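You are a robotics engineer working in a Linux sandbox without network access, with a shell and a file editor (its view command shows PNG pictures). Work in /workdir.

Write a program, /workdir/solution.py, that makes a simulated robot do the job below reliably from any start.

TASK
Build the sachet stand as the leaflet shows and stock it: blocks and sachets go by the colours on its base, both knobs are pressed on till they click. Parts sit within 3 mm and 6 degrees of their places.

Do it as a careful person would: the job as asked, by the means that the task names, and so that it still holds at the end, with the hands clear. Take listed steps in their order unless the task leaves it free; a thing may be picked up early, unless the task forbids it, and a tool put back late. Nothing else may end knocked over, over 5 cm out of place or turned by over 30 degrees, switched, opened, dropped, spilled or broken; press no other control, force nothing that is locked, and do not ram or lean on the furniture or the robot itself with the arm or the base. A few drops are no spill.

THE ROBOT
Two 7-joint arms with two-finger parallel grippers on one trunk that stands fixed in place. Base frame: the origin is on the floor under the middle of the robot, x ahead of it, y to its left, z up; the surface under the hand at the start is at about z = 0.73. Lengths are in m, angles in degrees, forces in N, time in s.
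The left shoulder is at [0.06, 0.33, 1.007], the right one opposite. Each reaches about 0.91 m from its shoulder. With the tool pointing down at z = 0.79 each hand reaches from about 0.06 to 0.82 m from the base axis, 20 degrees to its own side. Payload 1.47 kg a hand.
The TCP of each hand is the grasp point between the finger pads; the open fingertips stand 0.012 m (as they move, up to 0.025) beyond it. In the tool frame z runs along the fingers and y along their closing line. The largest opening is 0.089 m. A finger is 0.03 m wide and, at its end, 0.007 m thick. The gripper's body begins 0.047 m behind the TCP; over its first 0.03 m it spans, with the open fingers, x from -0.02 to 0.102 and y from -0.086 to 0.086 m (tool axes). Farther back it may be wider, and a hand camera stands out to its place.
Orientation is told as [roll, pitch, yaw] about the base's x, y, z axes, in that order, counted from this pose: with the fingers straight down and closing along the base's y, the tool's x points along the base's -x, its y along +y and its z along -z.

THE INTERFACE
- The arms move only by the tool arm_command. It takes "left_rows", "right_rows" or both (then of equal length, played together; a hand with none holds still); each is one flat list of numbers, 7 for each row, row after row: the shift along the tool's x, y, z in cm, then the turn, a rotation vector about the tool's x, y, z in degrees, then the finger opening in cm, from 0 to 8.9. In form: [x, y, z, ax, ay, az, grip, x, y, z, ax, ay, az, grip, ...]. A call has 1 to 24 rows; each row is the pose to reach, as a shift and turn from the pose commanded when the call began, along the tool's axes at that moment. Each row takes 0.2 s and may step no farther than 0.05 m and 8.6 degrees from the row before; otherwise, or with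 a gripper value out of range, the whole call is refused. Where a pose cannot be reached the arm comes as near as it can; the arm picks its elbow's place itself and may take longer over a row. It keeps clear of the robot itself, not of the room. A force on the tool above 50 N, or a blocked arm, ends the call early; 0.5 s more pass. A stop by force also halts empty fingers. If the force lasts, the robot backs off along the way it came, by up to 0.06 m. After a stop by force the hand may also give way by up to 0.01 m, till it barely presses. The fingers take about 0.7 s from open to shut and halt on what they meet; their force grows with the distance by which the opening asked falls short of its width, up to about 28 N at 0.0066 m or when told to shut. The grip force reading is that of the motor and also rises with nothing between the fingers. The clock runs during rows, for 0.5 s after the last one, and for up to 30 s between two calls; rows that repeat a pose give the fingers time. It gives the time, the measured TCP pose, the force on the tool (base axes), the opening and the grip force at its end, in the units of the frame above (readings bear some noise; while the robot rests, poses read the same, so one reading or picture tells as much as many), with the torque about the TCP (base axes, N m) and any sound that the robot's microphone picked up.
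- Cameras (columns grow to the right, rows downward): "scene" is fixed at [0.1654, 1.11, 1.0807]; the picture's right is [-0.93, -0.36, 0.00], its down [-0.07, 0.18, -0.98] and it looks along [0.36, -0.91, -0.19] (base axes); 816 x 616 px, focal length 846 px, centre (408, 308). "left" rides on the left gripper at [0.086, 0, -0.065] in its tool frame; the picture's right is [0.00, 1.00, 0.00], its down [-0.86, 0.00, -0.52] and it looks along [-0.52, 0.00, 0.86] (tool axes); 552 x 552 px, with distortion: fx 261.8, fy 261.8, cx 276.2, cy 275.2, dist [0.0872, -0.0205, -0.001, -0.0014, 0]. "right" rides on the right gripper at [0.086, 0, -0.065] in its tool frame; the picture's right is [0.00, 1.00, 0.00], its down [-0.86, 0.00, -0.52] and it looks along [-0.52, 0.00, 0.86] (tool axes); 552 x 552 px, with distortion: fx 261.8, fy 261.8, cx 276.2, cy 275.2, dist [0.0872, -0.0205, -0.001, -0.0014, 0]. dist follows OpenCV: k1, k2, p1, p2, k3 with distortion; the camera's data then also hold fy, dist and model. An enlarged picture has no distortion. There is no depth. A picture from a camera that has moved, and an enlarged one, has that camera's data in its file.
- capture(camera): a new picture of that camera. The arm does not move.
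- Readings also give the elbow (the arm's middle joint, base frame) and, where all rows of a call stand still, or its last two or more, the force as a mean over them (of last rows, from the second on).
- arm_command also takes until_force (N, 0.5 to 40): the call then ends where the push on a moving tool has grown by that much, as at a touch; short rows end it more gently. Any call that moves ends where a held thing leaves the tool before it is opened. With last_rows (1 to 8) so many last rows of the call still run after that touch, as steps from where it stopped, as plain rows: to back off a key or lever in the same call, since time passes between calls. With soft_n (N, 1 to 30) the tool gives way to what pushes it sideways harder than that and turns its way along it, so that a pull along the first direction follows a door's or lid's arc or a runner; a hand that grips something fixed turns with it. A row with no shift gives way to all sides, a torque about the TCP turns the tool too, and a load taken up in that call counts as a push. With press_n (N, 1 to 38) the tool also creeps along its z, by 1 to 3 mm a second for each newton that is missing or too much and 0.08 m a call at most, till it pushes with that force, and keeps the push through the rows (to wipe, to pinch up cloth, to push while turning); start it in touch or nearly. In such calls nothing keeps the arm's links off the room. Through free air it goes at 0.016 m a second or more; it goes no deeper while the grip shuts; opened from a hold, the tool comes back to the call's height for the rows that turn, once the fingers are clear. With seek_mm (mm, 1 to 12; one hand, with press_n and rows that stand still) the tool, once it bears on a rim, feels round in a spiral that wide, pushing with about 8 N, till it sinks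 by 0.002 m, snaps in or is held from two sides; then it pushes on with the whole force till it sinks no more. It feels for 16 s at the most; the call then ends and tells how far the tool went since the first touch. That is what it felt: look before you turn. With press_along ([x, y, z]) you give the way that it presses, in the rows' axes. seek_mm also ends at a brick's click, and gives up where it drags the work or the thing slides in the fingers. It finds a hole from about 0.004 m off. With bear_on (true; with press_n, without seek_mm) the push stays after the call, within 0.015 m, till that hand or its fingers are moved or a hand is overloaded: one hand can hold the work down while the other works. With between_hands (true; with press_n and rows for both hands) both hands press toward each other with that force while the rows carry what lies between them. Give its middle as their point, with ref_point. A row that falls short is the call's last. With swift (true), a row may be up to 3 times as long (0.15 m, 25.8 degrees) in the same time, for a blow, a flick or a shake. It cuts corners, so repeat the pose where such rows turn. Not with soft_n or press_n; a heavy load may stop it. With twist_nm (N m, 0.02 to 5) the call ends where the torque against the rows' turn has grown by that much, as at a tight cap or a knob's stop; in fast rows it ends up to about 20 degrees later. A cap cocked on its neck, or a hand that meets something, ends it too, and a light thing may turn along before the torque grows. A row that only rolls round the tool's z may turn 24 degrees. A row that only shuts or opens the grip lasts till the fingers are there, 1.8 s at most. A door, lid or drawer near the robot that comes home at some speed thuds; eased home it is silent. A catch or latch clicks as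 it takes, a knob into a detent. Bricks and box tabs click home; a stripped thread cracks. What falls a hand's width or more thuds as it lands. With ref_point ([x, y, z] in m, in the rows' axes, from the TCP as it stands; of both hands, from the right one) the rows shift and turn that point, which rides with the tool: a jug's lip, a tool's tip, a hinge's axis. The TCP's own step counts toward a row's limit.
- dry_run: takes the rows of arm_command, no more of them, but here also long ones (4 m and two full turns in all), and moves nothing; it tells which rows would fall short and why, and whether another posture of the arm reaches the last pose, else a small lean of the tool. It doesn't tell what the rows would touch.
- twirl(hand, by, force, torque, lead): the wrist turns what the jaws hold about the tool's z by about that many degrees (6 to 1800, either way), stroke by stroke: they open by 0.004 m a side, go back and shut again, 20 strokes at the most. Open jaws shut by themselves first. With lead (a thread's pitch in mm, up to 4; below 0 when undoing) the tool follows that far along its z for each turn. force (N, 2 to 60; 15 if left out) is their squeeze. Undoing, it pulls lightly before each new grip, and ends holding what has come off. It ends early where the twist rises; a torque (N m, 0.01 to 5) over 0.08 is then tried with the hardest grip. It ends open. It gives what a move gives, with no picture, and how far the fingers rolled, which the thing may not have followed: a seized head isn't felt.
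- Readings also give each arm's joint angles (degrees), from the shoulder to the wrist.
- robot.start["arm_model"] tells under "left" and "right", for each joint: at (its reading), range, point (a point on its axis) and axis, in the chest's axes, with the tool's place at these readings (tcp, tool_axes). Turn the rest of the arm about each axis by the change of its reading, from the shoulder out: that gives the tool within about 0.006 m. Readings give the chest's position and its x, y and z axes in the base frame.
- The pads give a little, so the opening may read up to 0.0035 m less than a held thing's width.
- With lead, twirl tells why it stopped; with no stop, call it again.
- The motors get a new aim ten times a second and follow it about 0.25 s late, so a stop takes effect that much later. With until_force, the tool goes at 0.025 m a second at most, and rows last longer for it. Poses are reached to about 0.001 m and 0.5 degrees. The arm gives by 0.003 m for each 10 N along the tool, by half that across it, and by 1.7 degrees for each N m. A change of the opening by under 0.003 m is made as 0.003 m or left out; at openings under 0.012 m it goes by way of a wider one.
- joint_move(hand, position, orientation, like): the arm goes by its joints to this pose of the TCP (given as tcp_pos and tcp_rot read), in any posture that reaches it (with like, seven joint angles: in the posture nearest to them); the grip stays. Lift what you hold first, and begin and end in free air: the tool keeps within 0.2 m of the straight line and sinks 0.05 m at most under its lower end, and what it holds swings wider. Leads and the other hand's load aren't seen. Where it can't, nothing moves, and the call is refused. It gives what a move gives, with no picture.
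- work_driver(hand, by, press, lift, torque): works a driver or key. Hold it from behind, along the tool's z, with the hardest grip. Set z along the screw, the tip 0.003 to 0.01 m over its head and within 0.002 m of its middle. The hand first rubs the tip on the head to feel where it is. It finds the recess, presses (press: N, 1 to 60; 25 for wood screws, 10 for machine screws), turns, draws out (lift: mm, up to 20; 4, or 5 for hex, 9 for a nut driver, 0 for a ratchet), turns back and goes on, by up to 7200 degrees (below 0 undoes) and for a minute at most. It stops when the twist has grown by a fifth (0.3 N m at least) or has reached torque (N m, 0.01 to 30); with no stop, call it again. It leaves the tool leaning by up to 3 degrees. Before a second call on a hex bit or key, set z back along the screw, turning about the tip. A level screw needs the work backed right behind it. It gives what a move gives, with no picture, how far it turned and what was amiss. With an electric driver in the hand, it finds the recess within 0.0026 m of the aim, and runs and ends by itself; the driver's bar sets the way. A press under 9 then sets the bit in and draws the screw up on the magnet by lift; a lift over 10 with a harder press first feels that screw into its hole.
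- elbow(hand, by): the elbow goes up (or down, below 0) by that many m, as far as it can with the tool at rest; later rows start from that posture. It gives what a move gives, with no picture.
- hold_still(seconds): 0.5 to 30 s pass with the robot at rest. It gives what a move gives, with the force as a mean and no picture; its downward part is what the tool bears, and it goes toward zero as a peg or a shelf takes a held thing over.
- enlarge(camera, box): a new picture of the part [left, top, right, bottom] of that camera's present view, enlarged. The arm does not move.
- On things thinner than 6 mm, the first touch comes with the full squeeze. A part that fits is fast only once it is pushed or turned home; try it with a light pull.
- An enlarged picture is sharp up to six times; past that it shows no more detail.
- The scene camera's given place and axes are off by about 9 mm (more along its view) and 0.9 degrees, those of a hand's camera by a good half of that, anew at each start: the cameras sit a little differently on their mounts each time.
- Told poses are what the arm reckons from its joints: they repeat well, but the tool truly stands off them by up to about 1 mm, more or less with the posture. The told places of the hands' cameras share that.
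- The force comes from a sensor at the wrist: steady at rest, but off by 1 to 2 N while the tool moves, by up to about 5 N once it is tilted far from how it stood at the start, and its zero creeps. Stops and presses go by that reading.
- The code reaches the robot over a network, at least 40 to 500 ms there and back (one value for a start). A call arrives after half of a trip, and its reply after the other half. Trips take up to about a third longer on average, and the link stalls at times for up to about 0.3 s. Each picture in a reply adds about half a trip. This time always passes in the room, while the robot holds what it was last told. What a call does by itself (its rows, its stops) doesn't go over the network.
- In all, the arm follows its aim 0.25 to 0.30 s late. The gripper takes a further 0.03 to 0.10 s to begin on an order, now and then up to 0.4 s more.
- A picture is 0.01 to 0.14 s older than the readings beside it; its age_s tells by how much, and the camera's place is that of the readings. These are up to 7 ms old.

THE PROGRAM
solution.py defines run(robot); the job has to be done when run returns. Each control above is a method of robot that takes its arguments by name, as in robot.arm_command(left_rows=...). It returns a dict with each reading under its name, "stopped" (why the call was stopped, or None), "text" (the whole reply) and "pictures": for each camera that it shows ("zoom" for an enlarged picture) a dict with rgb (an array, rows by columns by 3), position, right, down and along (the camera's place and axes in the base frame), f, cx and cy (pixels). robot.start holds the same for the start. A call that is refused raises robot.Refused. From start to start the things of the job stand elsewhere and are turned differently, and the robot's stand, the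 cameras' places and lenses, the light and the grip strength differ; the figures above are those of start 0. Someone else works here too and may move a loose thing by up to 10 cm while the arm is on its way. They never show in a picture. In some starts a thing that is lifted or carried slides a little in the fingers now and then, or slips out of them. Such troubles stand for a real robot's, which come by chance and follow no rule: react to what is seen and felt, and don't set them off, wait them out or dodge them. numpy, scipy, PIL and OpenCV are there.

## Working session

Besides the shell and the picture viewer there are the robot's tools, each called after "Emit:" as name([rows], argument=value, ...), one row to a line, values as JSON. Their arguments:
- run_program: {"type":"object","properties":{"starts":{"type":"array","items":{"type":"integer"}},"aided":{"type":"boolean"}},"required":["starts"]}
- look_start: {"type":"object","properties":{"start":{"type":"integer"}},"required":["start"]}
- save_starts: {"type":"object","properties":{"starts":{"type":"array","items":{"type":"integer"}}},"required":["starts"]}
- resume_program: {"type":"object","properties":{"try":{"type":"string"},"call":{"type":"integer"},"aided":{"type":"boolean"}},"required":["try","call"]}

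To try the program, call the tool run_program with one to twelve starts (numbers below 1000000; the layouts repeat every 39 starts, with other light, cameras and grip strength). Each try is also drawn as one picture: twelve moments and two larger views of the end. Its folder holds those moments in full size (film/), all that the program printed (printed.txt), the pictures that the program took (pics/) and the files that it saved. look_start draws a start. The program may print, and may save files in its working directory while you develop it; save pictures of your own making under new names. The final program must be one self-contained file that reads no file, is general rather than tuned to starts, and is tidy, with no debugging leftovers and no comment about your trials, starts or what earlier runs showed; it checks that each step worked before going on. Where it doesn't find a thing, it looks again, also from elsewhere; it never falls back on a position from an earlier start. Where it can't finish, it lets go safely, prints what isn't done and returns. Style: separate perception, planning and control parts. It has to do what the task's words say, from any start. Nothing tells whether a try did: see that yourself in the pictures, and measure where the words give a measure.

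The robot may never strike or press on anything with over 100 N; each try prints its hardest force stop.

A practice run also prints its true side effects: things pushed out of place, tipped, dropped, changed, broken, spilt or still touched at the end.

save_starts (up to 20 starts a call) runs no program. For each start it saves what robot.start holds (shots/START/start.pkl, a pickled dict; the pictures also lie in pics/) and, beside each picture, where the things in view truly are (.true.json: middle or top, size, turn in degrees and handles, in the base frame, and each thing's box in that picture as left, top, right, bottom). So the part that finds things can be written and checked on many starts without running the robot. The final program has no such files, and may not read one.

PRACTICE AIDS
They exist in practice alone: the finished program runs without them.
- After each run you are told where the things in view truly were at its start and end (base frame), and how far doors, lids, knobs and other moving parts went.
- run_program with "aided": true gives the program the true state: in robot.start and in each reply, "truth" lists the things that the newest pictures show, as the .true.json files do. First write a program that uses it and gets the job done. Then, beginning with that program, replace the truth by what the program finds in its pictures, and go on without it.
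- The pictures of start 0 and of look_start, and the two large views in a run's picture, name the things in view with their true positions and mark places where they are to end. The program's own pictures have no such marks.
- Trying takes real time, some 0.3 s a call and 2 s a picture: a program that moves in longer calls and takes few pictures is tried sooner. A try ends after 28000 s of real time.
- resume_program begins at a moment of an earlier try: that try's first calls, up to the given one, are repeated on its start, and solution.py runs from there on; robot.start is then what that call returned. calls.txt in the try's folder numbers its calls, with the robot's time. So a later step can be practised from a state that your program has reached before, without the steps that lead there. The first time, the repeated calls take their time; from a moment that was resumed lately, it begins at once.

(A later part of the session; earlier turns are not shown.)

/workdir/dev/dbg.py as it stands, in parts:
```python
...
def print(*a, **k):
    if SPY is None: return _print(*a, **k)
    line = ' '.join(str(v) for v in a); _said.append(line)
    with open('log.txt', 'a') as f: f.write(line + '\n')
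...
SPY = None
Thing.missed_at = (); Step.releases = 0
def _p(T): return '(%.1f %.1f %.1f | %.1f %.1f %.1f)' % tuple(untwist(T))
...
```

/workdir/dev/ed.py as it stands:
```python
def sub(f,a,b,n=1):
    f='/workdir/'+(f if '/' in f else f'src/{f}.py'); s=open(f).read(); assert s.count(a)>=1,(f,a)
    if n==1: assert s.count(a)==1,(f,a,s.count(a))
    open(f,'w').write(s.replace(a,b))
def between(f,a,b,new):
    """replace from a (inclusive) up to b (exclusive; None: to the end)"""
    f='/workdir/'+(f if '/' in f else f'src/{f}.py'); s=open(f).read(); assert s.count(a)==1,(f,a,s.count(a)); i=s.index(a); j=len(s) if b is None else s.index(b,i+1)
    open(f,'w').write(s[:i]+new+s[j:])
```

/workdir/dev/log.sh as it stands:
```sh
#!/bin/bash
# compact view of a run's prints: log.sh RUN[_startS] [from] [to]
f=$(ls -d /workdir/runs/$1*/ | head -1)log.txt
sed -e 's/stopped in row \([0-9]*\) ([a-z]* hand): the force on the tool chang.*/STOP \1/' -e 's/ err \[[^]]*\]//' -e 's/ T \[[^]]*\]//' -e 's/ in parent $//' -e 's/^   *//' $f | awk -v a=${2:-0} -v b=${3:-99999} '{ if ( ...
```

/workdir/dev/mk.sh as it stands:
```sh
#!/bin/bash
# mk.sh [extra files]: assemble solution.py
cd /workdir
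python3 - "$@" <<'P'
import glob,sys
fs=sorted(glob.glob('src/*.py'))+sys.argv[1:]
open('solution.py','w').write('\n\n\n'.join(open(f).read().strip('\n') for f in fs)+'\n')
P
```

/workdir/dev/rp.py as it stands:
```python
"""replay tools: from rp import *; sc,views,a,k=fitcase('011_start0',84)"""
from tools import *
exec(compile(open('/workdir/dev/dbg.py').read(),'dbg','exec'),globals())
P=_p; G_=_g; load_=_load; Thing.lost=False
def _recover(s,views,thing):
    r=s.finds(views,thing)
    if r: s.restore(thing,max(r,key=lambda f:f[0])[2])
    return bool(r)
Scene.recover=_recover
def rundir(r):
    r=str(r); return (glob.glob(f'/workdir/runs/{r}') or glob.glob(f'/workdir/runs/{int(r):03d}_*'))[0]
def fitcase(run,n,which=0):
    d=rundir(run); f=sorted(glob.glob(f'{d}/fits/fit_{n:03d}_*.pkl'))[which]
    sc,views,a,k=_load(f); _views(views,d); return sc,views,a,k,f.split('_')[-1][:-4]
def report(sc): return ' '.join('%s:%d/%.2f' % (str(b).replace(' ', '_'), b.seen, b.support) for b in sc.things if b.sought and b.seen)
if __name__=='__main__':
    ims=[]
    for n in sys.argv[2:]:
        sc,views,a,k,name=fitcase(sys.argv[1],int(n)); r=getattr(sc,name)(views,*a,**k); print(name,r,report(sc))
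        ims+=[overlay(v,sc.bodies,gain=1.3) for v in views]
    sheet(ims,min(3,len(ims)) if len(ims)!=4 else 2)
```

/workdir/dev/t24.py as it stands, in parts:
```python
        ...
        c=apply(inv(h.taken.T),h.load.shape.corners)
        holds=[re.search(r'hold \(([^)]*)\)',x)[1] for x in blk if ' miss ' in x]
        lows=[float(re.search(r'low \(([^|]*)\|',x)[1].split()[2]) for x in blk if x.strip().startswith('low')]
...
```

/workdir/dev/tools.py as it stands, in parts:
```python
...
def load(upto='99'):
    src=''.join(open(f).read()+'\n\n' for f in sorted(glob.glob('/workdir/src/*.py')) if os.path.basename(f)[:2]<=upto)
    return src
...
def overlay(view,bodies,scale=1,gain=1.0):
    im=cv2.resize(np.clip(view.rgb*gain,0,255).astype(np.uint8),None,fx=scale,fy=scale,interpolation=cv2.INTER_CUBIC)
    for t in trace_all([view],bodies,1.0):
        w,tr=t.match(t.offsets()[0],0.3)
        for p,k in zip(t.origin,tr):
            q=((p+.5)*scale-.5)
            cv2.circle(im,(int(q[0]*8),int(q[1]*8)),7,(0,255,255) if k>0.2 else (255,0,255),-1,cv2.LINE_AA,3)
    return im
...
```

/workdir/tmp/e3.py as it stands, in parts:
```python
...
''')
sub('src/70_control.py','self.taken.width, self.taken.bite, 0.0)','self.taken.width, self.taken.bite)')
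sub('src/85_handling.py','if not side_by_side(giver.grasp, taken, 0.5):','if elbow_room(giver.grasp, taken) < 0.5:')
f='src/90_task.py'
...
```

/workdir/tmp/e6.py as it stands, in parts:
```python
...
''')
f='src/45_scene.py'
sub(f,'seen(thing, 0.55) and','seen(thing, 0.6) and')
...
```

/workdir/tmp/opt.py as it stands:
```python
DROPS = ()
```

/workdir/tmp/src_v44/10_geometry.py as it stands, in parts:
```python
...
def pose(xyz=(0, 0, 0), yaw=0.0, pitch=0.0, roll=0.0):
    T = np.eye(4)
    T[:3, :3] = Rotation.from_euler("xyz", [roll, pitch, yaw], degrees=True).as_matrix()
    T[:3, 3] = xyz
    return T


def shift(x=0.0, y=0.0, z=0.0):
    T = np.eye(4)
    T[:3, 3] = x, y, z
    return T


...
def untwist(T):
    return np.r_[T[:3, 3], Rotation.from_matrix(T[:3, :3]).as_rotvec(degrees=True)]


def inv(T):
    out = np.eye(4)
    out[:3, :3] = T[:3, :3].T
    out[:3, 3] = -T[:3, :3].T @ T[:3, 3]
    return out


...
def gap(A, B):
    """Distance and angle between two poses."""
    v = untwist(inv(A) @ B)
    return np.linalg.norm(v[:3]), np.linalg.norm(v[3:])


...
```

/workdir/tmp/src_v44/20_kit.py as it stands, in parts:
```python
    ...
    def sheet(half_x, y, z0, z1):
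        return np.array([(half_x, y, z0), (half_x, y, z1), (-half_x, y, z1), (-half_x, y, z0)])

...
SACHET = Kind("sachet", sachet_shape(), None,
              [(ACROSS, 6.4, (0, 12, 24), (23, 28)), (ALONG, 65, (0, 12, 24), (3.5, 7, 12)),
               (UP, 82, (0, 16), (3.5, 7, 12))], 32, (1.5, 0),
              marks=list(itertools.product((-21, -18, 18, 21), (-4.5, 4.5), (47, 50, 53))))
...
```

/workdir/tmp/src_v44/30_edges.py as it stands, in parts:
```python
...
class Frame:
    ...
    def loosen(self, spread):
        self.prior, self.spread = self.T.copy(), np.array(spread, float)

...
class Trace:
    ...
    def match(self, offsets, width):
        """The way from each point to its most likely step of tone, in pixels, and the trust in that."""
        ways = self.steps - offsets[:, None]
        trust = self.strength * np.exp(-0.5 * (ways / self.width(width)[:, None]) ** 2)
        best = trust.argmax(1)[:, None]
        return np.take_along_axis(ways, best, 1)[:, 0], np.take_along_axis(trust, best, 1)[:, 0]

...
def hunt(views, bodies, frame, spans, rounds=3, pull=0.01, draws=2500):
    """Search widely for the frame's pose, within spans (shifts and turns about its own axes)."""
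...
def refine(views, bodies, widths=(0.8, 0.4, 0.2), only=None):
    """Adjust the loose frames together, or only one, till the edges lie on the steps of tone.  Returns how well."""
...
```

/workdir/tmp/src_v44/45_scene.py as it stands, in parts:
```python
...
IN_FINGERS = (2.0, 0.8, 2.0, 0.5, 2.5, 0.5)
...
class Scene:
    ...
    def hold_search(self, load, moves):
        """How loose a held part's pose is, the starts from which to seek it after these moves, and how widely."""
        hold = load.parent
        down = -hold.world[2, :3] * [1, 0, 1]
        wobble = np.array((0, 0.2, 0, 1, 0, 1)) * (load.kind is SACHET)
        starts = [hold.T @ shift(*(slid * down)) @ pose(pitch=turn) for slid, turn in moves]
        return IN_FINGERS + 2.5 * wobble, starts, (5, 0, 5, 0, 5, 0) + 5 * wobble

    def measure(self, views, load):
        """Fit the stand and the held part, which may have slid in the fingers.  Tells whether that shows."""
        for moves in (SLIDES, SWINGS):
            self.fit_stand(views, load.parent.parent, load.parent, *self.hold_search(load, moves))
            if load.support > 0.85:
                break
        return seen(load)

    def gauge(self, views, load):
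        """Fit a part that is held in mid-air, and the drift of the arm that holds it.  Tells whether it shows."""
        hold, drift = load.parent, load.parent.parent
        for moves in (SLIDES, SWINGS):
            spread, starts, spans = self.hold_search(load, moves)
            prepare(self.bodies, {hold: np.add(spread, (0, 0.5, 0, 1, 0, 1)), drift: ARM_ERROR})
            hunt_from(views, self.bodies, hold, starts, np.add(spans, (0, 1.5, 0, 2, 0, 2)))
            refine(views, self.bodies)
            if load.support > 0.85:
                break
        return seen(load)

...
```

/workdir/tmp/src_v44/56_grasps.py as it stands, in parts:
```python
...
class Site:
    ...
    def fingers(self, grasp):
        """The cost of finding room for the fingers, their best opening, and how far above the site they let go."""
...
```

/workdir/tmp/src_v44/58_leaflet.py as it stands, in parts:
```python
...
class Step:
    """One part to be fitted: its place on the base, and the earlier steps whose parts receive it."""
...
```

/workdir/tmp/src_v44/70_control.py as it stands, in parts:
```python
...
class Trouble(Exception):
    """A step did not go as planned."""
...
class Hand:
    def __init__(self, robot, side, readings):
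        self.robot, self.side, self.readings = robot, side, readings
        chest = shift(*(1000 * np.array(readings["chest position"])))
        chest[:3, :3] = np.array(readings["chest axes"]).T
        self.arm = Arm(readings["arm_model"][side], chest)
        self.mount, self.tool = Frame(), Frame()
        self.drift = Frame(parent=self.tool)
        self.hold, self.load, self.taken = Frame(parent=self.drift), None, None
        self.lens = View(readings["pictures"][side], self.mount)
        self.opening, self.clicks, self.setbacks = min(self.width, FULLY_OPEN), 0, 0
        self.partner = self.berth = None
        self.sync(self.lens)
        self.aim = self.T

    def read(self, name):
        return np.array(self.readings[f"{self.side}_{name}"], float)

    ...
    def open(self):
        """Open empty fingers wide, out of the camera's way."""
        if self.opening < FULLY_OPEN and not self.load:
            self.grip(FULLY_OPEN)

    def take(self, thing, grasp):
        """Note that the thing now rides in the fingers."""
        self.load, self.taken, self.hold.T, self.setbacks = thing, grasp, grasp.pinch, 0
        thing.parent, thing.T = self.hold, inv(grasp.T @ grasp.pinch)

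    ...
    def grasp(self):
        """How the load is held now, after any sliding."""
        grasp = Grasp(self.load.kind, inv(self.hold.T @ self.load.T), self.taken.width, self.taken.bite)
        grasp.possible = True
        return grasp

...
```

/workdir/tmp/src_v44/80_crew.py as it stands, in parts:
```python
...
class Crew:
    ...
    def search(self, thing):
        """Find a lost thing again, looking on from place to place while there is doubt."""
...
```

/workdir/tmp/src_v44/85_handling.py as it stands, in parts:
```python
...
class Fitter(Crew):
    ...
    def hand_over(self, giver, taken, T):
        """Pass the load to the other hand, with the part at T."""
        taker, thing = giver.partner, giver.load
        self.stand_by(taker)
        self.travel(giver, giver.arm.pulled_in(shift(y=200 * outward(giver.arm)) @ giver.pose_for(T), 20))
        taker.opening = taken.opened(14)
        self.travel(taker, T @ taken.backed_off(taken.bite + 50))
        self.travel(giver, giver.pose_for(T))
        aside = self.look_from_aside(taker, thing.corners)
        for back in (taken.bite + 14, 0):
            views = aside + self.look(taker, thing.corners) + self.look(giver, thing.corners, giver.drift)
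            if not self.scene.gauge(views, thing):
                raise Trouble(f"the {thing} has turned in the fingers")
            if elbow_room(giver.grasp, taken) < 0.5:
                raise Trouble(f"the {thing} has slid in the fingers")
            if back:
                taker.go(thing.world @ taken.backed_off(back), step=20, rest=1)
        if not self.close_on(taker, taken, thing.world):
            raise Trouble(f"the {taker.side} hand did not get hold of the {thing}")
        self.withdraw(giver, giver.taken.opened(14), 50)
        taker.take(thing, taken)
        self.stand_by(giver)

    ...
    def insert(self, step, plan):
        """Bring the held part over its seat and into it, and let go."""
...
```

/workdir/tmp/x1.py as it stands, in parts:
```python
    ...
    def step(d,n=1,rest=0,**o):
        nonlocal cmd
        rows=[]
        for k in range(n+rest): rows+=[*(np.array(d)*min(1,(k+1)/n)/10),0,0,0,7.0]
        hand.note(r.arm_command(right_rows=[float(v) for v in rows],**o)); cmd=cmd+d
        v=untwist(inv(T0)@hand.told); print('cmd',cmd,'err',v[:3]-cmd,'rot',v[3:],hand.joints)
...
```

View /workdir/tmp/m.png

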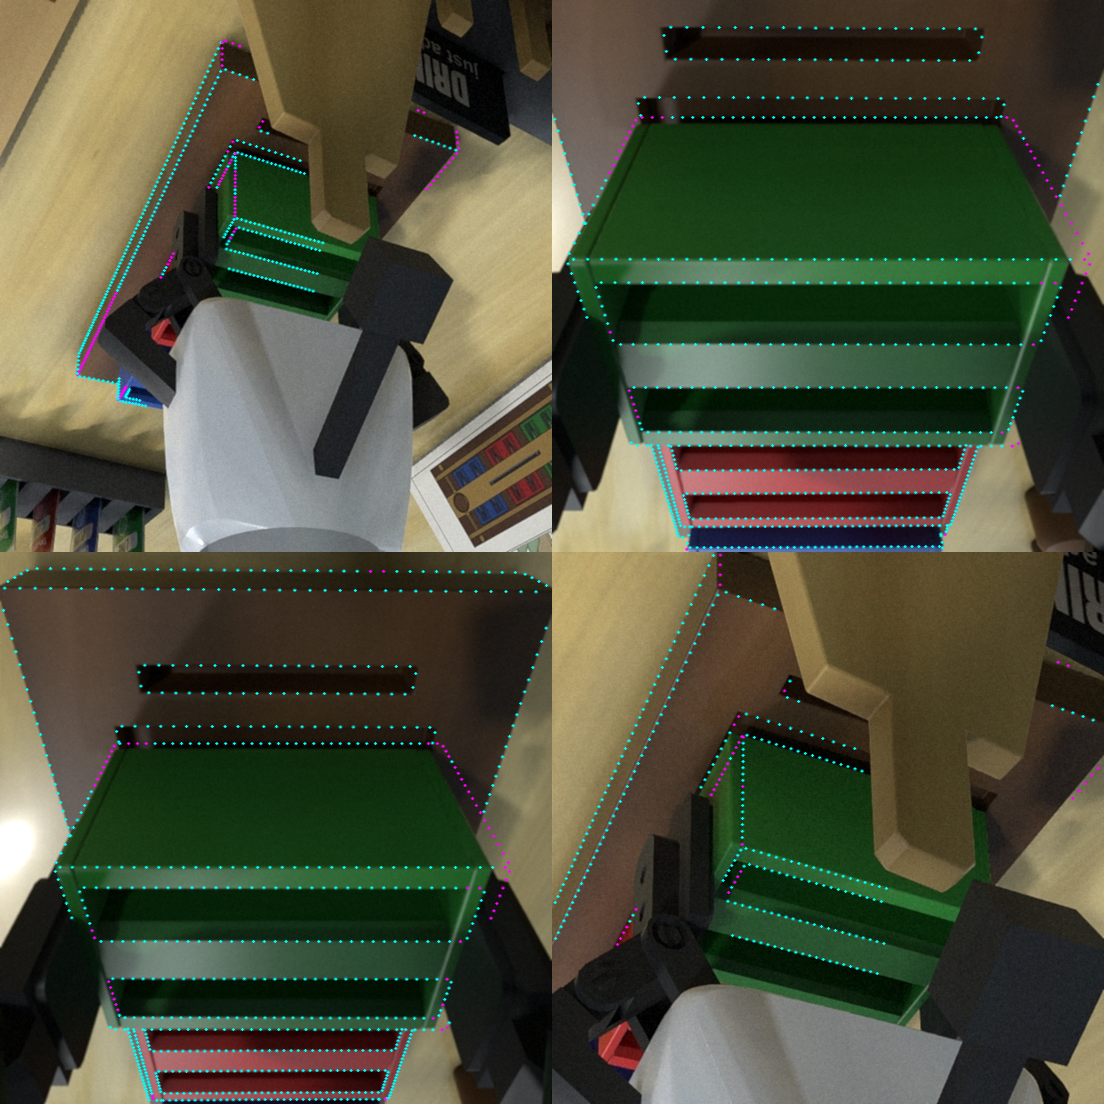

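```bash
cd /workdir; grep -A1 "fit_091\|fit_096\|fit_111" runs/044_start75/log.txt | grep miss | cut -c1-200; cat > tmp/a.py <<'E'
import sys; sys.path.insert(0,'/workdir/dev')
from rp import *
import rp, tools
def hf(views, bodies, frame, starts, spans):
    results = []; T0=frame.T.copy()
    for k, T in enumerate([frame.T, *starts]):
        frame.T = T.copy()
        if k: hunt(views, bodies, frame, spans, 2)
        h=frame.T.copy()
        if not any(max(gap(frame.T, other)) < 0.7 for _, other in results):
            frame.prior = frame.T.copy()
            results.append((refine(views, bodies, (0.6, 0.3), frame) * (1.0 if k else 1.04), frame.T))
            if k<10 and len(starts)<10: print(k,P(inv(T0)@h),P(inv(T0)@frame.T),'%.3f'%results[-1][0], 'drift',P(frame.parent.T))
    frame.T = max(results, key=lambda r: r[0])[1]
    frame.prior = frame.T.copy()
tools.hunt_from=hf
sc,views,a,k,name=fitcase('044_start75',91); print(sc.measure(views,*a),report(sc)); print(P(a[0].parent.parent.T))
sheet([overlay(v,sc.bodies,gain=1.3) for v in views],3)
E
./py tmp/a.py
```

```text
      miss (-0.6 -4.4 29.6 | -0.9 -0.1 -0.4) hold (3.3 0.2 1.1 | 0.4 1.0 0.2) drift (-0.4 1.0 -0.9 | -0.1 -0.1 0.1) (-0.6 -0.7 -2.1 | -0.1 0.1 0.1) base (512.9 -85.4 730.0 | -0.0 0.0 97.5)
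      miss (-0.6 0.0 10.4 | 0.2 0.5 0.6) hold (3.4 0.3 1.0 | 0.1 0.8 -0.3) drift (0.7 0.4 -1.1 | -0.1 -0.1 0.1) (-0.3 -0.7 0.5 | -0.0 0.1 -0.0) base (512.3 -84.5 730.0 | -0.0 0.0 97.5)
      miss (0.1 0.5 9.7 | -0.3 0.2 -0.5) hold (3.3 0.3 1.1 | 0.0 0.8 -0.4) drift (0.6 0.6 -0.9 | -0.1 -0.0 0.1) (-0.4 -0.6 0.2 | -0.1 0.1 0.0) base (511.9 -84.6 730.0 | -0.0 0.0 97.8)
0 (0.0 0.0 0.0 | 0.0 0.0 0.0) (-1.9 0.0 0.8 | 0.2 0.3 -0.1) 0.242 drift (-0.4 0.8 -0.9 | -0.1 -0.1 0.1)
1 (4.0 0.0 0.7 | 0.0 1.3 0.0) (3.6 0.3 0.9 | 0.2 1.0 0.1) 0.460 drift (-0.4 0.8 -0.9 | -0.1 -0.1 0.1)
2 (5.0 0.0 0.0 | 0.0 1.5 0.0) (3.8 0.2 0.8 | 0.2 1.1 0.1) 0.458 drift (-0.4 0.8 -0.9 | -0.1 -0.1 0.1)
3 (-1.6 0.0 -5.9 | 0.0 0.3 0.0) (-1.8 0.1 -5.6 | 0.2 0.3 -0.3) 0.279 drift (-0.4 0.8 -0.9 | -0.1 -0.1 0.1)
5 (-1.9 0.0 4.1 | 0.0 -1.1 0.0) (-1.8 -0.2 4.1 | -0.1 -1.2 -0.3) 0.447 drift (-0.4 0.8 -0.9 | -0.1 -0.1 0.1)
6 (-2.3 0.0 16.6 | 0.0 -2.8 0.0) (-2.6 0.2 16.7 | -0.1 -2.7 -0.4) 0.214 drift (-0.4 0.8 -0.9 | -0.1 -0.1 0.1)
7 (-4.7 0.0 -0.1 | 0.0 6.2 0.0) (-4.1 0.0 -0.4 | 0.1 6.4 -0.2) 0.324 drift (-0.4 0.8 -0.9 | -0.1 -0.1 0.1)
8 (-2.8 0.0 4.1 | 0.0 -4.0 0.0) (-2.0 -0.0 4.2 | -0.2 -1.3 -0.4) 0.447 drift (-0.4 0.8 -0.9 | -0.1 -0.1 0.1)
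True base:580/0.91 red_block:109/0.92 green_block:633/0.73 blue_block:215/0.99
(-0.4 1.0 -0.9 | -0.1 -0.1 0.1)
```

View /workdir/tmp/m.png

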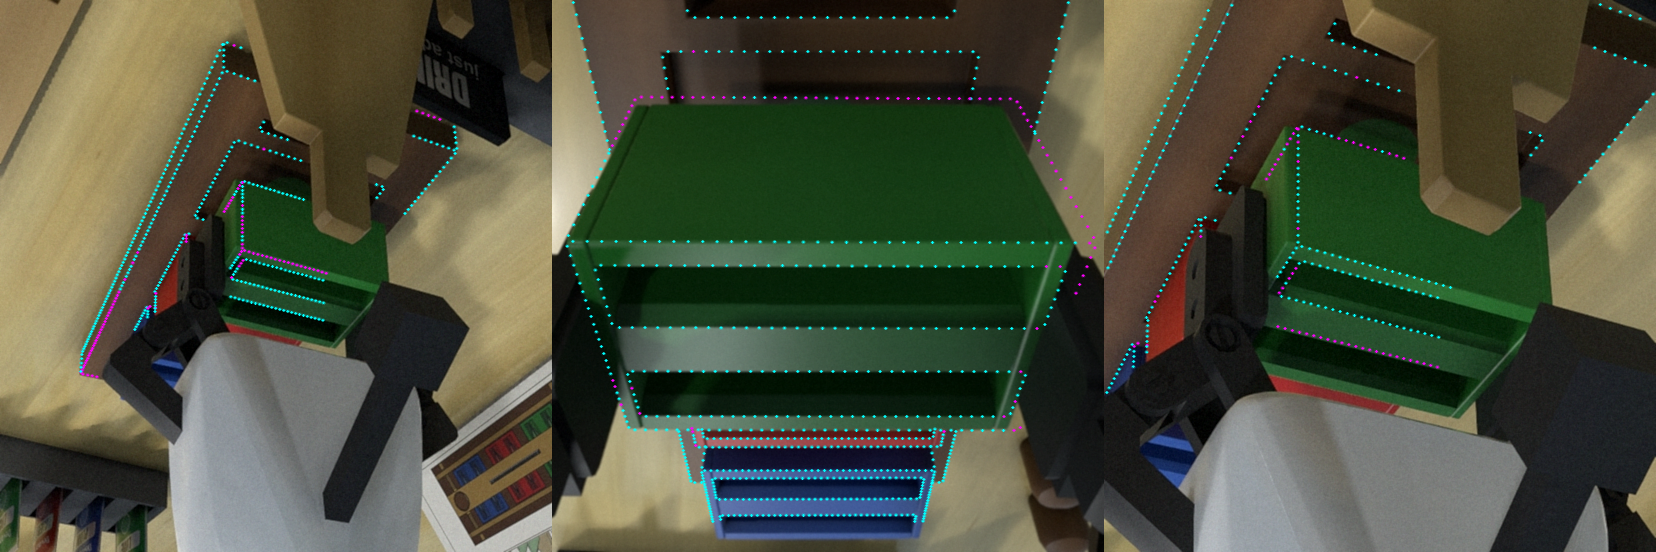

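```bash
cd /workdir; cat > tmp/a.py <<'E'
import sys; sys.path.insert(0,'/workdir/dev')
from rp import *
import rp, tools
sc,views,a,k,name=fitcase('044_start75',91); load=a[0]; hold=load.parent; T0=hold.T.copy()
print(sc.measure(views,*a),report(sc))
for sp in ((5,3,5,0,3,0),(5,3,5,3,3,3)):
  for dz in (0,3):
    hold.T=T0@shift(z=dz); hold.loosen((2,2,2,2,2,2))
    hunt(views,sc.bodies,hold,sp,4,draws=9000); hold.prior=hold.T.copy()
    s=refine(views,sc.bodies,(0.6,0.3),hold); print(P(inv(T0)@hold.T),'%.3f'%s,report(sc))
sheet([overlay(v,sc.bodies,gain=1.3) for v in views],3)
E
./py tmp/a.py; grep -h "hold (" runs/044_start75/log.txt | head -4 | cut -c1-130
```

```text
True base:580/0.91 red_block:109/0.92 green_block:633/0.73 blue_block:215/0.99
(0.3 -1.3 2.9 | 0.0 -0.3 -0.2) 0.560 green_block:614/0.90
(0.3 -1.3 2.9 | 0.0 -0.3 -0.2) 0.560 green_block:614/0.90
(0.3 -1.3 2.9 | 0.0 -0.3 -0.2) 0.560 green_block:614/0.90
(0.3 -1.3 2.9 | 0.0 -0.3 -0.2) 0.560 green_block:614/0.90
      miss (-0.0 0.0 30.4 | 0.3 0.3 0.0) hold (0.1 -1.0 0.3 | 0.3 0.3 0.2) drift (-0.4 0.1 -0.8 | -0.1 0.0 0.0) (-0.6 -0.2 -0.6 | 
      miss (0.2 0.1 9.6 | -0.3 0.1 0.1) hold (-0.2 -1.2 0.5 | 0.3 0.3 0.0) drift (-0.1 0.1 -0.9 | -0.0 -0.0 0.1) (-0.8 -0.1 -0.9 |
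      miss (-1.6 0.1 22.9 | 2.4 0.1 0.4) hold (-0.6 -0.2 7.2 | -0.1 -2.4 -0.6) drift (0.3 0.7 -1.0 | -0.1 -0.1 0.0) (-0.6 -0.4 -0.
      miss (1.3 -2.9 10.0 | -0.2 0.2 -0.1) hold (1.3 -1.4 6.0 | 0.0 -1.8 -0.1) drift (0.2 0.7 -0.9 | -0.2 -0.1 0.0) (-0.9 -0.7 -1.
```

```bash
cd /workdir; cat > tmp/b.py <<'E'
import glob,re,numpy as np
for d in sorted(glob.glob('/workdir/runs/04[34]_*')):
    cur=None; Y={'left':[],'right':[]}; low=[]
    L=open(d+'/log.txt').read().splitlines()
    for i,l in enumerate(L):
        m=re.match(r'== #\d+ \d+s (.*?) (left|right) tilt',l)
        if m: cur=m[1]
        m=re.match(r'-- #\d+ \d+s insert (left|right)',l)
        if m: side=m[1]
        m=re.search(r'miss .* hold \((\S+) (\S+) (\S+) ',l)
        if m:
            if 'sachet' not in cur: Y[side].append(float(m[2]))
            sup=[float(x) for x in re.findall(cur.replace(' ','_')+r':\d+/(\S+)',L[i-1])]
            if 'block' in cur and sup and min(sup)<0.92: low.append((cur,L[i-1].split()[0],sup,m[1],m[2],m[3]))
    print(d[-2:],' '.join('%s %.1f±%.1f'%(k[0],np.median(v),np.std(v)) for k,v in Y.items() if v),low[:3])
E
./py tmp/b.py | cut -c1-250
```

```text
62 r -0.1±0.0 []
63 l -1.1±0.1 r -0.9±0.0 []
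64 l -0.1±0.1 r 0.7±0.1 []
65 l -0.4±0.1 r -0.4±0.0 []
66 l -1.3±0.2 r -0.4±0.0 []
67 l -0.6±0.1 r -0.7±0.1 []
68 l -0.1±0.2 r -0.5±0.1 []
69 l -0.7±0.2 r -0.3±0.1 [('green block', 'fit_100_measure', [0.9], '-0.1', '-0.7', '5.5')]
70 r 0.2±0.1 []
71 l -0.3±0.1 r -0.3±0.1 []
72 l -0.3±0.1 r -0.7±0.1 []
73 l -0.9±0.1 r -0.7±0.0 []
74 l -0.1±0.1 r 0.0±0.1 []
75 l -0.6±0.2 r -1.1±0.6 [('red block', 'fit_068_measure', [0.89], '-0.6', '-0.2', '7.2'), ('green block', 'fit_091_measure', [0.73], '3.3', '0.2', '1.1'), ('green block', 'fit_096_measure', [0.84], '3.4', '0.3', '1.0')]
76 l -1.4±0.4 r -0.7±0.0 [('blue block', 'fit_043_measure', [0.9], '-0.1', '-1.4', '-0.2'), ('blue block', 'fit_048_measure', [0.91], '-0.1', '-1.4', '-0.1'), ('green block', 'fit_096_measure', [0.86], '-0.1', '-1.3', '0.2')]
77 l -0.4±0.1 r -0.5±0.1 []
78 l 0.5±0.1 r 0.5±0.1 []
79 l 0.3±0.3 r -0.4±0.1 []
80 l 0.3±0.1 r -0.5±0.2 []
81 l -0.8±0.1 r -0.3±0.1 []
82 l -0.1±0.2 r 0.1±0.1 []
83 l 0.0±0.1 r 0.0±0.1 []
84 l 0.1±0.2 r 0.1±0.2 []
85 l -0.5±0.2 r -0.1±0.1 []
```

```bash
cd /workdir; cat > tmp/e.py <<'E'
import sys; sys.path.insert(0,'/workdir/dev')
from ed import *
sub('45_scene','''        wobble = np.array((0, 0.2, 0, 1, 0, 1)) * (load.kind is SACHET)
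        starts = [hold.T @ shift(*(slid * down)) @ pose(pitch=turn) for slid, turn in moves]
        return IN_FINGERS + 2.5 * wobble, starts, (5, 0, 5, 0, 5, 0) + 5 * wobble
''','''        wobble = np.array((0, 0.2, 0, 1, 0, 1)) * (load.kind is SACHET)
        starts = [hold.T @ shift(*(slid * down)) @ pose(pitch=turn) for slid, turn in moves]
        return IN_FINGERS + 2.5 * wobble, starts, np.maximum((5, 1.5, 5, 0, 5, 0), 5 * wobble)
''')
sub('45_scene','np.add(spans, (0, 1.5, 0, 2, 0, 2))','np.add(spans, (0, 0.5, 0, 2, 0, 2))')
E
./py tmp/e.py; cat > tmp/a.py <<'E'
import sys; sys.path.insert(0,'/workdir/dev')
from rp import *
import re
part=int(sys.argv[1]); cases=[]
for r in ('044_start75','044_start76','043_start69','043_start63','044_start84','043_start66'):
    L=open(rundir(r)+'/log.txt').read().splitlines(); last=0
    for i,l in enumerate(L):
        if l.startswith('--') and 'insert' in l: first=True
        m=re.match(r'\s+fit_(\d+)_measure (\S+)s',l)
        if m and first: cases.append((r,int(m[1]),float(m[2]),l,L[i+1])); first=False
for r,n,t0,l,l2 in cases[part::2]:
    sc,views,a,k,name=fitcase(r,n); load=a[0]; T0=load.parent.T.copy(); t=time.time(); sc.measure(views,*a); t=time.time()-t
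    old=[float(x) for x in re.search(r'hold \(([^)]*)\)',l2)[1].replace('|','').split()]
    pin=T0.copy(); new=untwist(inv(shift(z=0)@T0)@load.parent.T)
    sup=re.findall(str(load).replace(' ','_')+r':%d?\d+/(\S+)'%0,l) or re.findall(str(load).replace(' ','_')+r':\d+/(\S+)',l)
    flag=np.abs(new-old).max()>0.7
    print('DIFF' if flag else 'same',r[-2:],n,load,'%.1f>%.1fs'%(t0,t),sup,'%.2f'%load.support, (np.array(old),new.round(1)) if flag else '')
E
(./py tmp/a.py 0 > tmp/o0 2>&1 & ./py tmp/a.py 1 > tmp/o1 2>&1; wait); cat tmp/o0 tmp/o1 | grep -c same; cat tmp/o0 tmp/o1 | grep -v same | sed 's/array//g' | cut -c1-200
```

```text
100
DIFF 75 91 green block 17.2>1.9s ['0.73'] 0.92 (([3.3, 0.2, 1.1, 0.4, 1. , 0.2]), ([ 0.3, -1.3,  2.8,  0.2, -0.2,  0. ]))
DIFF 63 336 side rail 5.4>2.7s ['0.88', '0.91'] 0.91 (([ 0. , -1. ,  4.1, -1.4,  7.7, -0. ]), ([ 0.6,  0.1, -0.4, -1.9,  0.3, -0. ]))
DIFF 75 68 red block 3.2>1.8s ['0.89'] 0.98 (([-0.6, -0.2,  7.2, -0.1, -2.4, -0.6]), ([ 1.1, -1.3,  6.1,  0.2, -1.9,  0.1]))
DIFF 75 142 green block 12.5>1.9s ['0.66'] 0.99 (([ 0.7,  0.1,  2.2,  0.3, 38.1,  0.5]), ([-2.8, -1.7,  1.7,  0.1, -0.8,  0.3]))
DIFF 76 463 sign 8.9>6.2s ['0.75'] 0.83 (([ 0.9,  0.3, -0. , -0.7, -0.1, -0.1]), ([-2.2, -1.9, -1.5,  0. , -0.5,  0.4]))
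```

```bash
cd /workdir; dev/log.sh 044_start76 450 481 | cut -c1-150; grep -h "hold (" runs/044_start76/log.txt | sed 's/.*hold (\([^|]*\)|.*/\1/' | tr '\n' ';'
```

```text
fit_452_inspect 3.1s base:277/0.72 end_board:220/0.75 end_board:218/0.64 side_rail:325/0.77 side_rail:64/0.88 red_block:22/0.91 green_block:27/0.78 bl
at (614.2 227.2 883.6 | -0.3 0.4 57.4) in parent (104.9 0.3 153.6 | 0.1 0.5 -30.2)
fitted: knob
== #452 712s sign left tilt 0 w4 bite 26 at (0 0 45) z(-0.00 0.00 -1.00) open 22 cost 0.8 sites 2 (0.5s)
fit_454_locate 0.2s rack_of_boards:173/0.73 sign:127/0.95 True
at (543.7 282.9 735.1 | -0.4 -0.0 -0.3) in parent (-0.0 -57.1 5.0 | -0.2 -0.1 -0.1)
fit_456_locate 0.2s rack_of_boards:175/0.71 sign:139/0.98 True
at (544.2 282.7 735.3 | -0.8 -0.0 -0.0) in parent (0.1 -57.4 5.0 | -0.7 -0.1 0.0)
#457 719s l [544.8 284.3 781.5] F [-0.7, -0.7, -0.1] w 0.0218  
#458 shut w 3.9 f 25.5 F [-0.3 -1.8  0.3]
#459 722s l [544.5 284.4 802.2] F [-0.3, -0.4, -0.4] w 0.0039  
-- #459 722s insert left tilt 0 open/drop (16, 0) cost 0.2 (0.1s)
fit_463_measure 8.9s base:354/0.81 sign:439/0.75 end_board:322/0.83 end_board:196/0.57 side_rail:381/0.82 side_rail:121/0.90 red_block:45/0.87 green_b
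miss (3.1 -2.1 32.8 | -0.6 -0.0 0.0) hold (0.9 0.3 -0.0 | -0.7 -0.1 -0.1) drift (1.3 1.5 0.3 | 0.0 0.1 -0.1) (1.2 0.4 -1.6 | 0.0 0.0 0.0) base (609.6 
#464 732s l [607.3 120.7 934.3] F [-0.5, -0.7, 0.2] w 0.0039  
fit_468_measure 17.4s base:443/0.85 sign:486/0.73 end_board:423/0.83 end_board:186/0.59 side_rail:480/0.82 side_rail:181/0.93 red_block:90/0.93 green_
miss (-0.2 0.5 12.5 | -0.6 0.1 -0.1) hold (0.4 -0.0 -0.2 | -1.1 0.1 0.0) drift (1.2 1.6 0.7 | -0.0 -0.0 -0.1) (1.2 0.5 -1.6 | 0.0 0.0 0.0) base (609.4
#469 740s l [608.  120.5 929.3] F [-0.7, -0.3, 0.5] w 0.0039 STOP 10  
low (-0.2 0.3 7.5 | 0.1 -0.1 -0.1)
#470 742s l [607.8 120.5 929.3] F [-0.2, -0.3, 0.5] w 0.0039 STOP 5 ( 
low (-0.3 0.0 7.5 | 0.1 -0.1 -0.1)
#471 743s l [607.6 120.7 929.6] F [-0.3, -0.4, 0.3] w 0.0039 STOP 5 ( 
low (0.2 0.8 7.8 | 0.1 -0.1 -0.1)
#472 745s l [608.5 120.5 929.5] F [-0.4, -0.5, 0.2] w 0.0039 STOP 6 ( 
low (-0.4 0.3 7.7 | 0.1 -0.1 -0.1)
#473 747s l [607.  121.3 929.3] F [-0.5, -0.8, 0.1] w 0.0039 STOP 6 ( 
low (0.6 0.0 7.5 | -0.3 -0.0 0.0)
#474 750s l [609.3 121.  921.4] F [-0.5, -0.2, 4.2] w 0.0039  
low (0.4 -0.1 -0.4 | -0.1 -0.0 -0.1)
fit_479_inspect 2.4s base:354/0.83 sign:412/0.87 end_board:306/0.80 end_board:196/0.62 side_rail:381/0.80 side_rail:118/0.94 red_block:46/0.85 green_b
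at (608.2 121.0 874.8 | -0.1 -0.0 87.6) in parent (-0.9 1.0 144.8 | -0.1 0.1 0.1)
fitted: sign
END calls 481 sim 758.9 real 929 waiting 503
-0.1 -1.4 -0.2 ;-0.1 -1.4 -0.1 ;-0.0 -0.7 0.4 ;0.0 -0.7 0.4 ;-0.1 -1.3 0.2 ;-0.0 -1.4 0.2 ;0.0 -0.7 -0.9 ;-0.3 -1.0 -0.7 ;-0.3 -1.0 -0.4 ;-0.3 -1.0 -0.1 ;-0.2 -1.1 -1.0 ;-0.3 -1.1 -0.9 ;-1.3 -1.3 -0.7 ;-1.8 -1.6 -1.0 ;-0.1 0.4 1.9 ;-0.3 -0.0 1.3 ;2.5 -1.2 0.3 ;2.1 -1.2 1.0 ;0.1 -1.3 -0.7 ;0.2 -1.3 -0.6 ;1.0 -1.4 0.3 ;0.8 -1.3 -0.3 ;-1.1 -1.3 -1.0 ;-0.3 -1.4 -0.5 ;-0.9 -1.6 -0.8 ;-0.3 -1.4 -0.4 ;-0.7 -1.4 0.1 ;-0.9 -1.4 0.1 ;-0.7 -1.4 0.0 ;0.6 -1.4 -0.8 ;0.5 -1.4 -0.8 ;0.6 -1.4 -0.9 ;-0.2 -1.3 -0.4 ;0.1 -1.4 -0.6 ;-0.1 -1.3 -0.4 ;0.9 0.3 -0.0 ;0.4 -0.0 -0.2 ;
```

```bash
cd /workdir; cat > tmp/e.py <<'E'
import sys; sys.path.insert(0,'/workdir/dev')
from ed import *
sub('70_control','''        """Note that the thing now rides in the fingers."""
        self.load, self.taken, self.hold.T, self.setbacks = thing, grasp, grasp.pinch, 0
''','''        """Note that the thing now rides in the fingers, as far off their middle as earlier loads were seen to."""
        self.load, self.taken, self.setbacks = thing, grasp, 0
        self.hold.T = shift(y=np.median(self.off_middle or [0.0])) @ grasp.pinch
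''')
sub('70_control','''        self.partner = self.berth = None
''','''        self.partner, self.berth, self.off_middle = None, None, []
''')
sub('85_handling','''            raise Trouble(f"the {thing} has turned in the fingers")
        seat = step.seat(base)
''','''            raise Trouble(f"the {thing} has turned in the fingers")
        if thing.kind is not SACHET:
            hand.off_middle.append(hand.hold.T[1, 3])
        seat = step.seat(base)
''')
sub('dev/dbg.py','Thing.missed_at = (); Step.releases = 0','Thing.missed_at = (); Step.releases = 0; Hand.off_middle = []')
E
./py tmp/e.py; cat > tmp/a.py <<'E'
import sys; sys.path.insert(0,'/workdir/dev')
from rp import *
for r,n in (('044_start76',463),('044_start75',91),('044_start75',68)):
    sc,views,a,k,name=fitcase(r,n); load=a[0]; T0=load.parent.T.copy(); load.parent.T=shift(y=-1.3)@T0; t=time.time(); sc.measure(views,*a); t=time.time()-t
    print(load,P(inv(T0)@load.parent.T),load.support,t)
E
./py tmp/a.py
```

```text
sign (-2.1 -1.9 -1.4 | 0.0 -0.5 0.4) 0.8374384236453202 3.0610342025756836
green block (0.3 -1.3 2.8 | 0.2 -0.2 0.0) 0.9153094462540716 0.9978013038635254
red block (1.8 -1.7 5.6 | 0.2 -1.7 0.0) 0.9481193255512321 0.899512767791748
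```

```bash
cd /workdir; cat > tmp/a.py <<'E'
import sys; sys.path.insert(0,'/workdir/dev')
from rp import *
ims=[]
for r,n in (('044_start76',463),('044_start76',468)):
    sc,views,a,k,name=fitcase(r,n); load=a[0]; T0=shift(z=load.parent.T[2,3]); load.parent.T=shift(y=-1.3)@T0; t=time.time(); sc.measure(views,*a); t=time.time()-t
    print(load,P(inv(T0)@load.parent.T),load.support,t,P(load.parent.parent.T),P(load.world))
    ims+=[overlay(v,sc.bodies,gain=1.5) for v in views[1:3]]
sheet(ims,2)
E
./py tmp/a.py
```

```text
sign (-2.1 -1.9 -1.4 | 0.0 -0.5 0.4) 0.8374384236453202 3.2179224491119385 (1.3 1.4 0.3 | -0.0 0.1 -0.1) (608.6 121.6 909.2 | -0.3 0.4 87.3)
sign (-1.5 -1.9 -0.3 | 0.0 -0.3 0.5) 0.8560885608856088 1.4210247993469238 (0.9 1.7 0.6 | 0.0 0.1 -0.1) (605.9 119.3 887.7 | 0.1 0.8 87.2)
```

View /workdir/tmp/m.png

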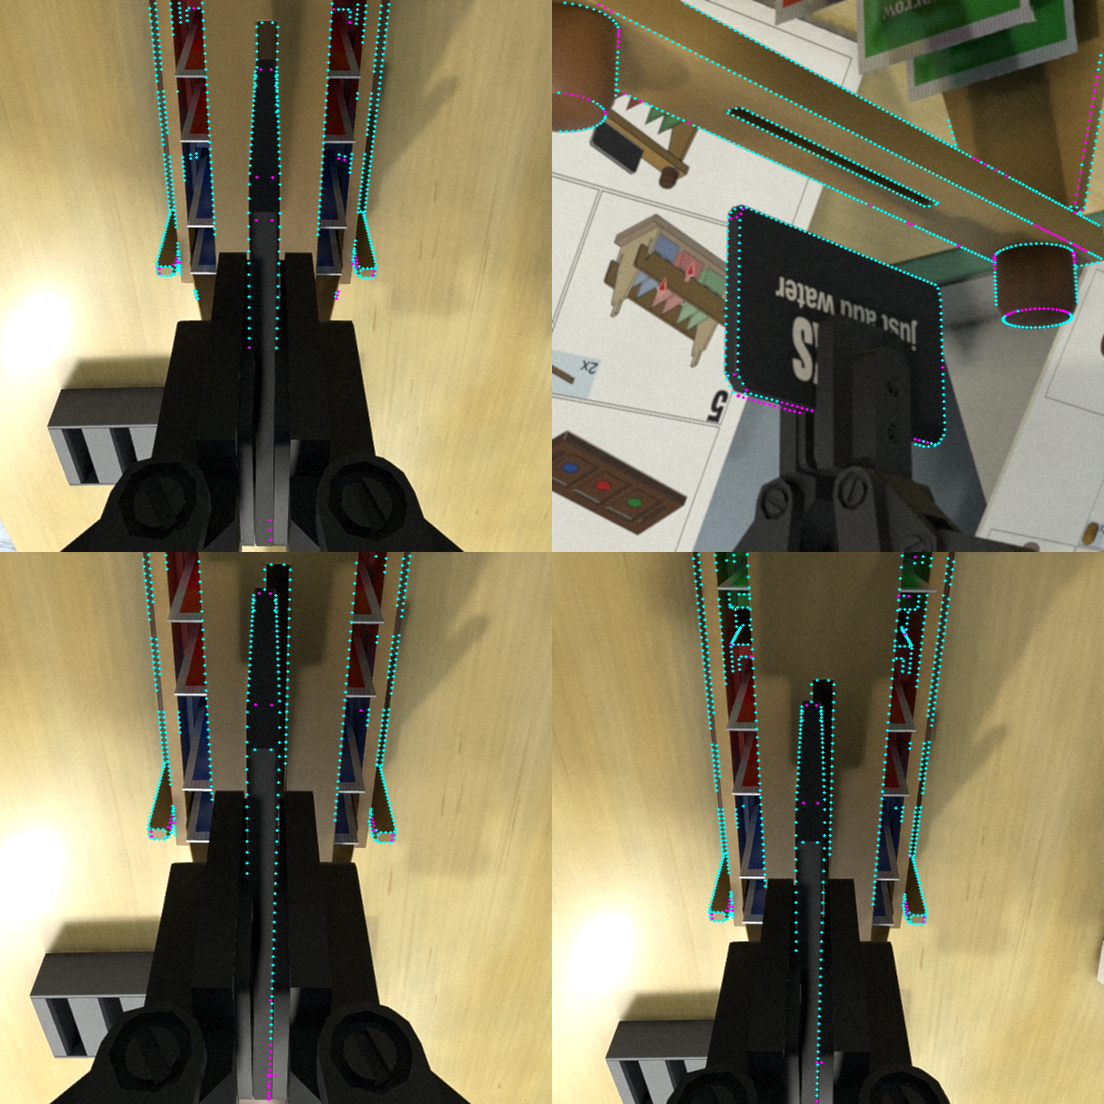

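```bash
cd /workdir; dev/mk.sh dev/dbg.py tmp/opt.py; ./py -c "import ast;ast.parse(open('solution.py').read())"; cp -r src tmp/src_v45
```

```text
(no output)
```

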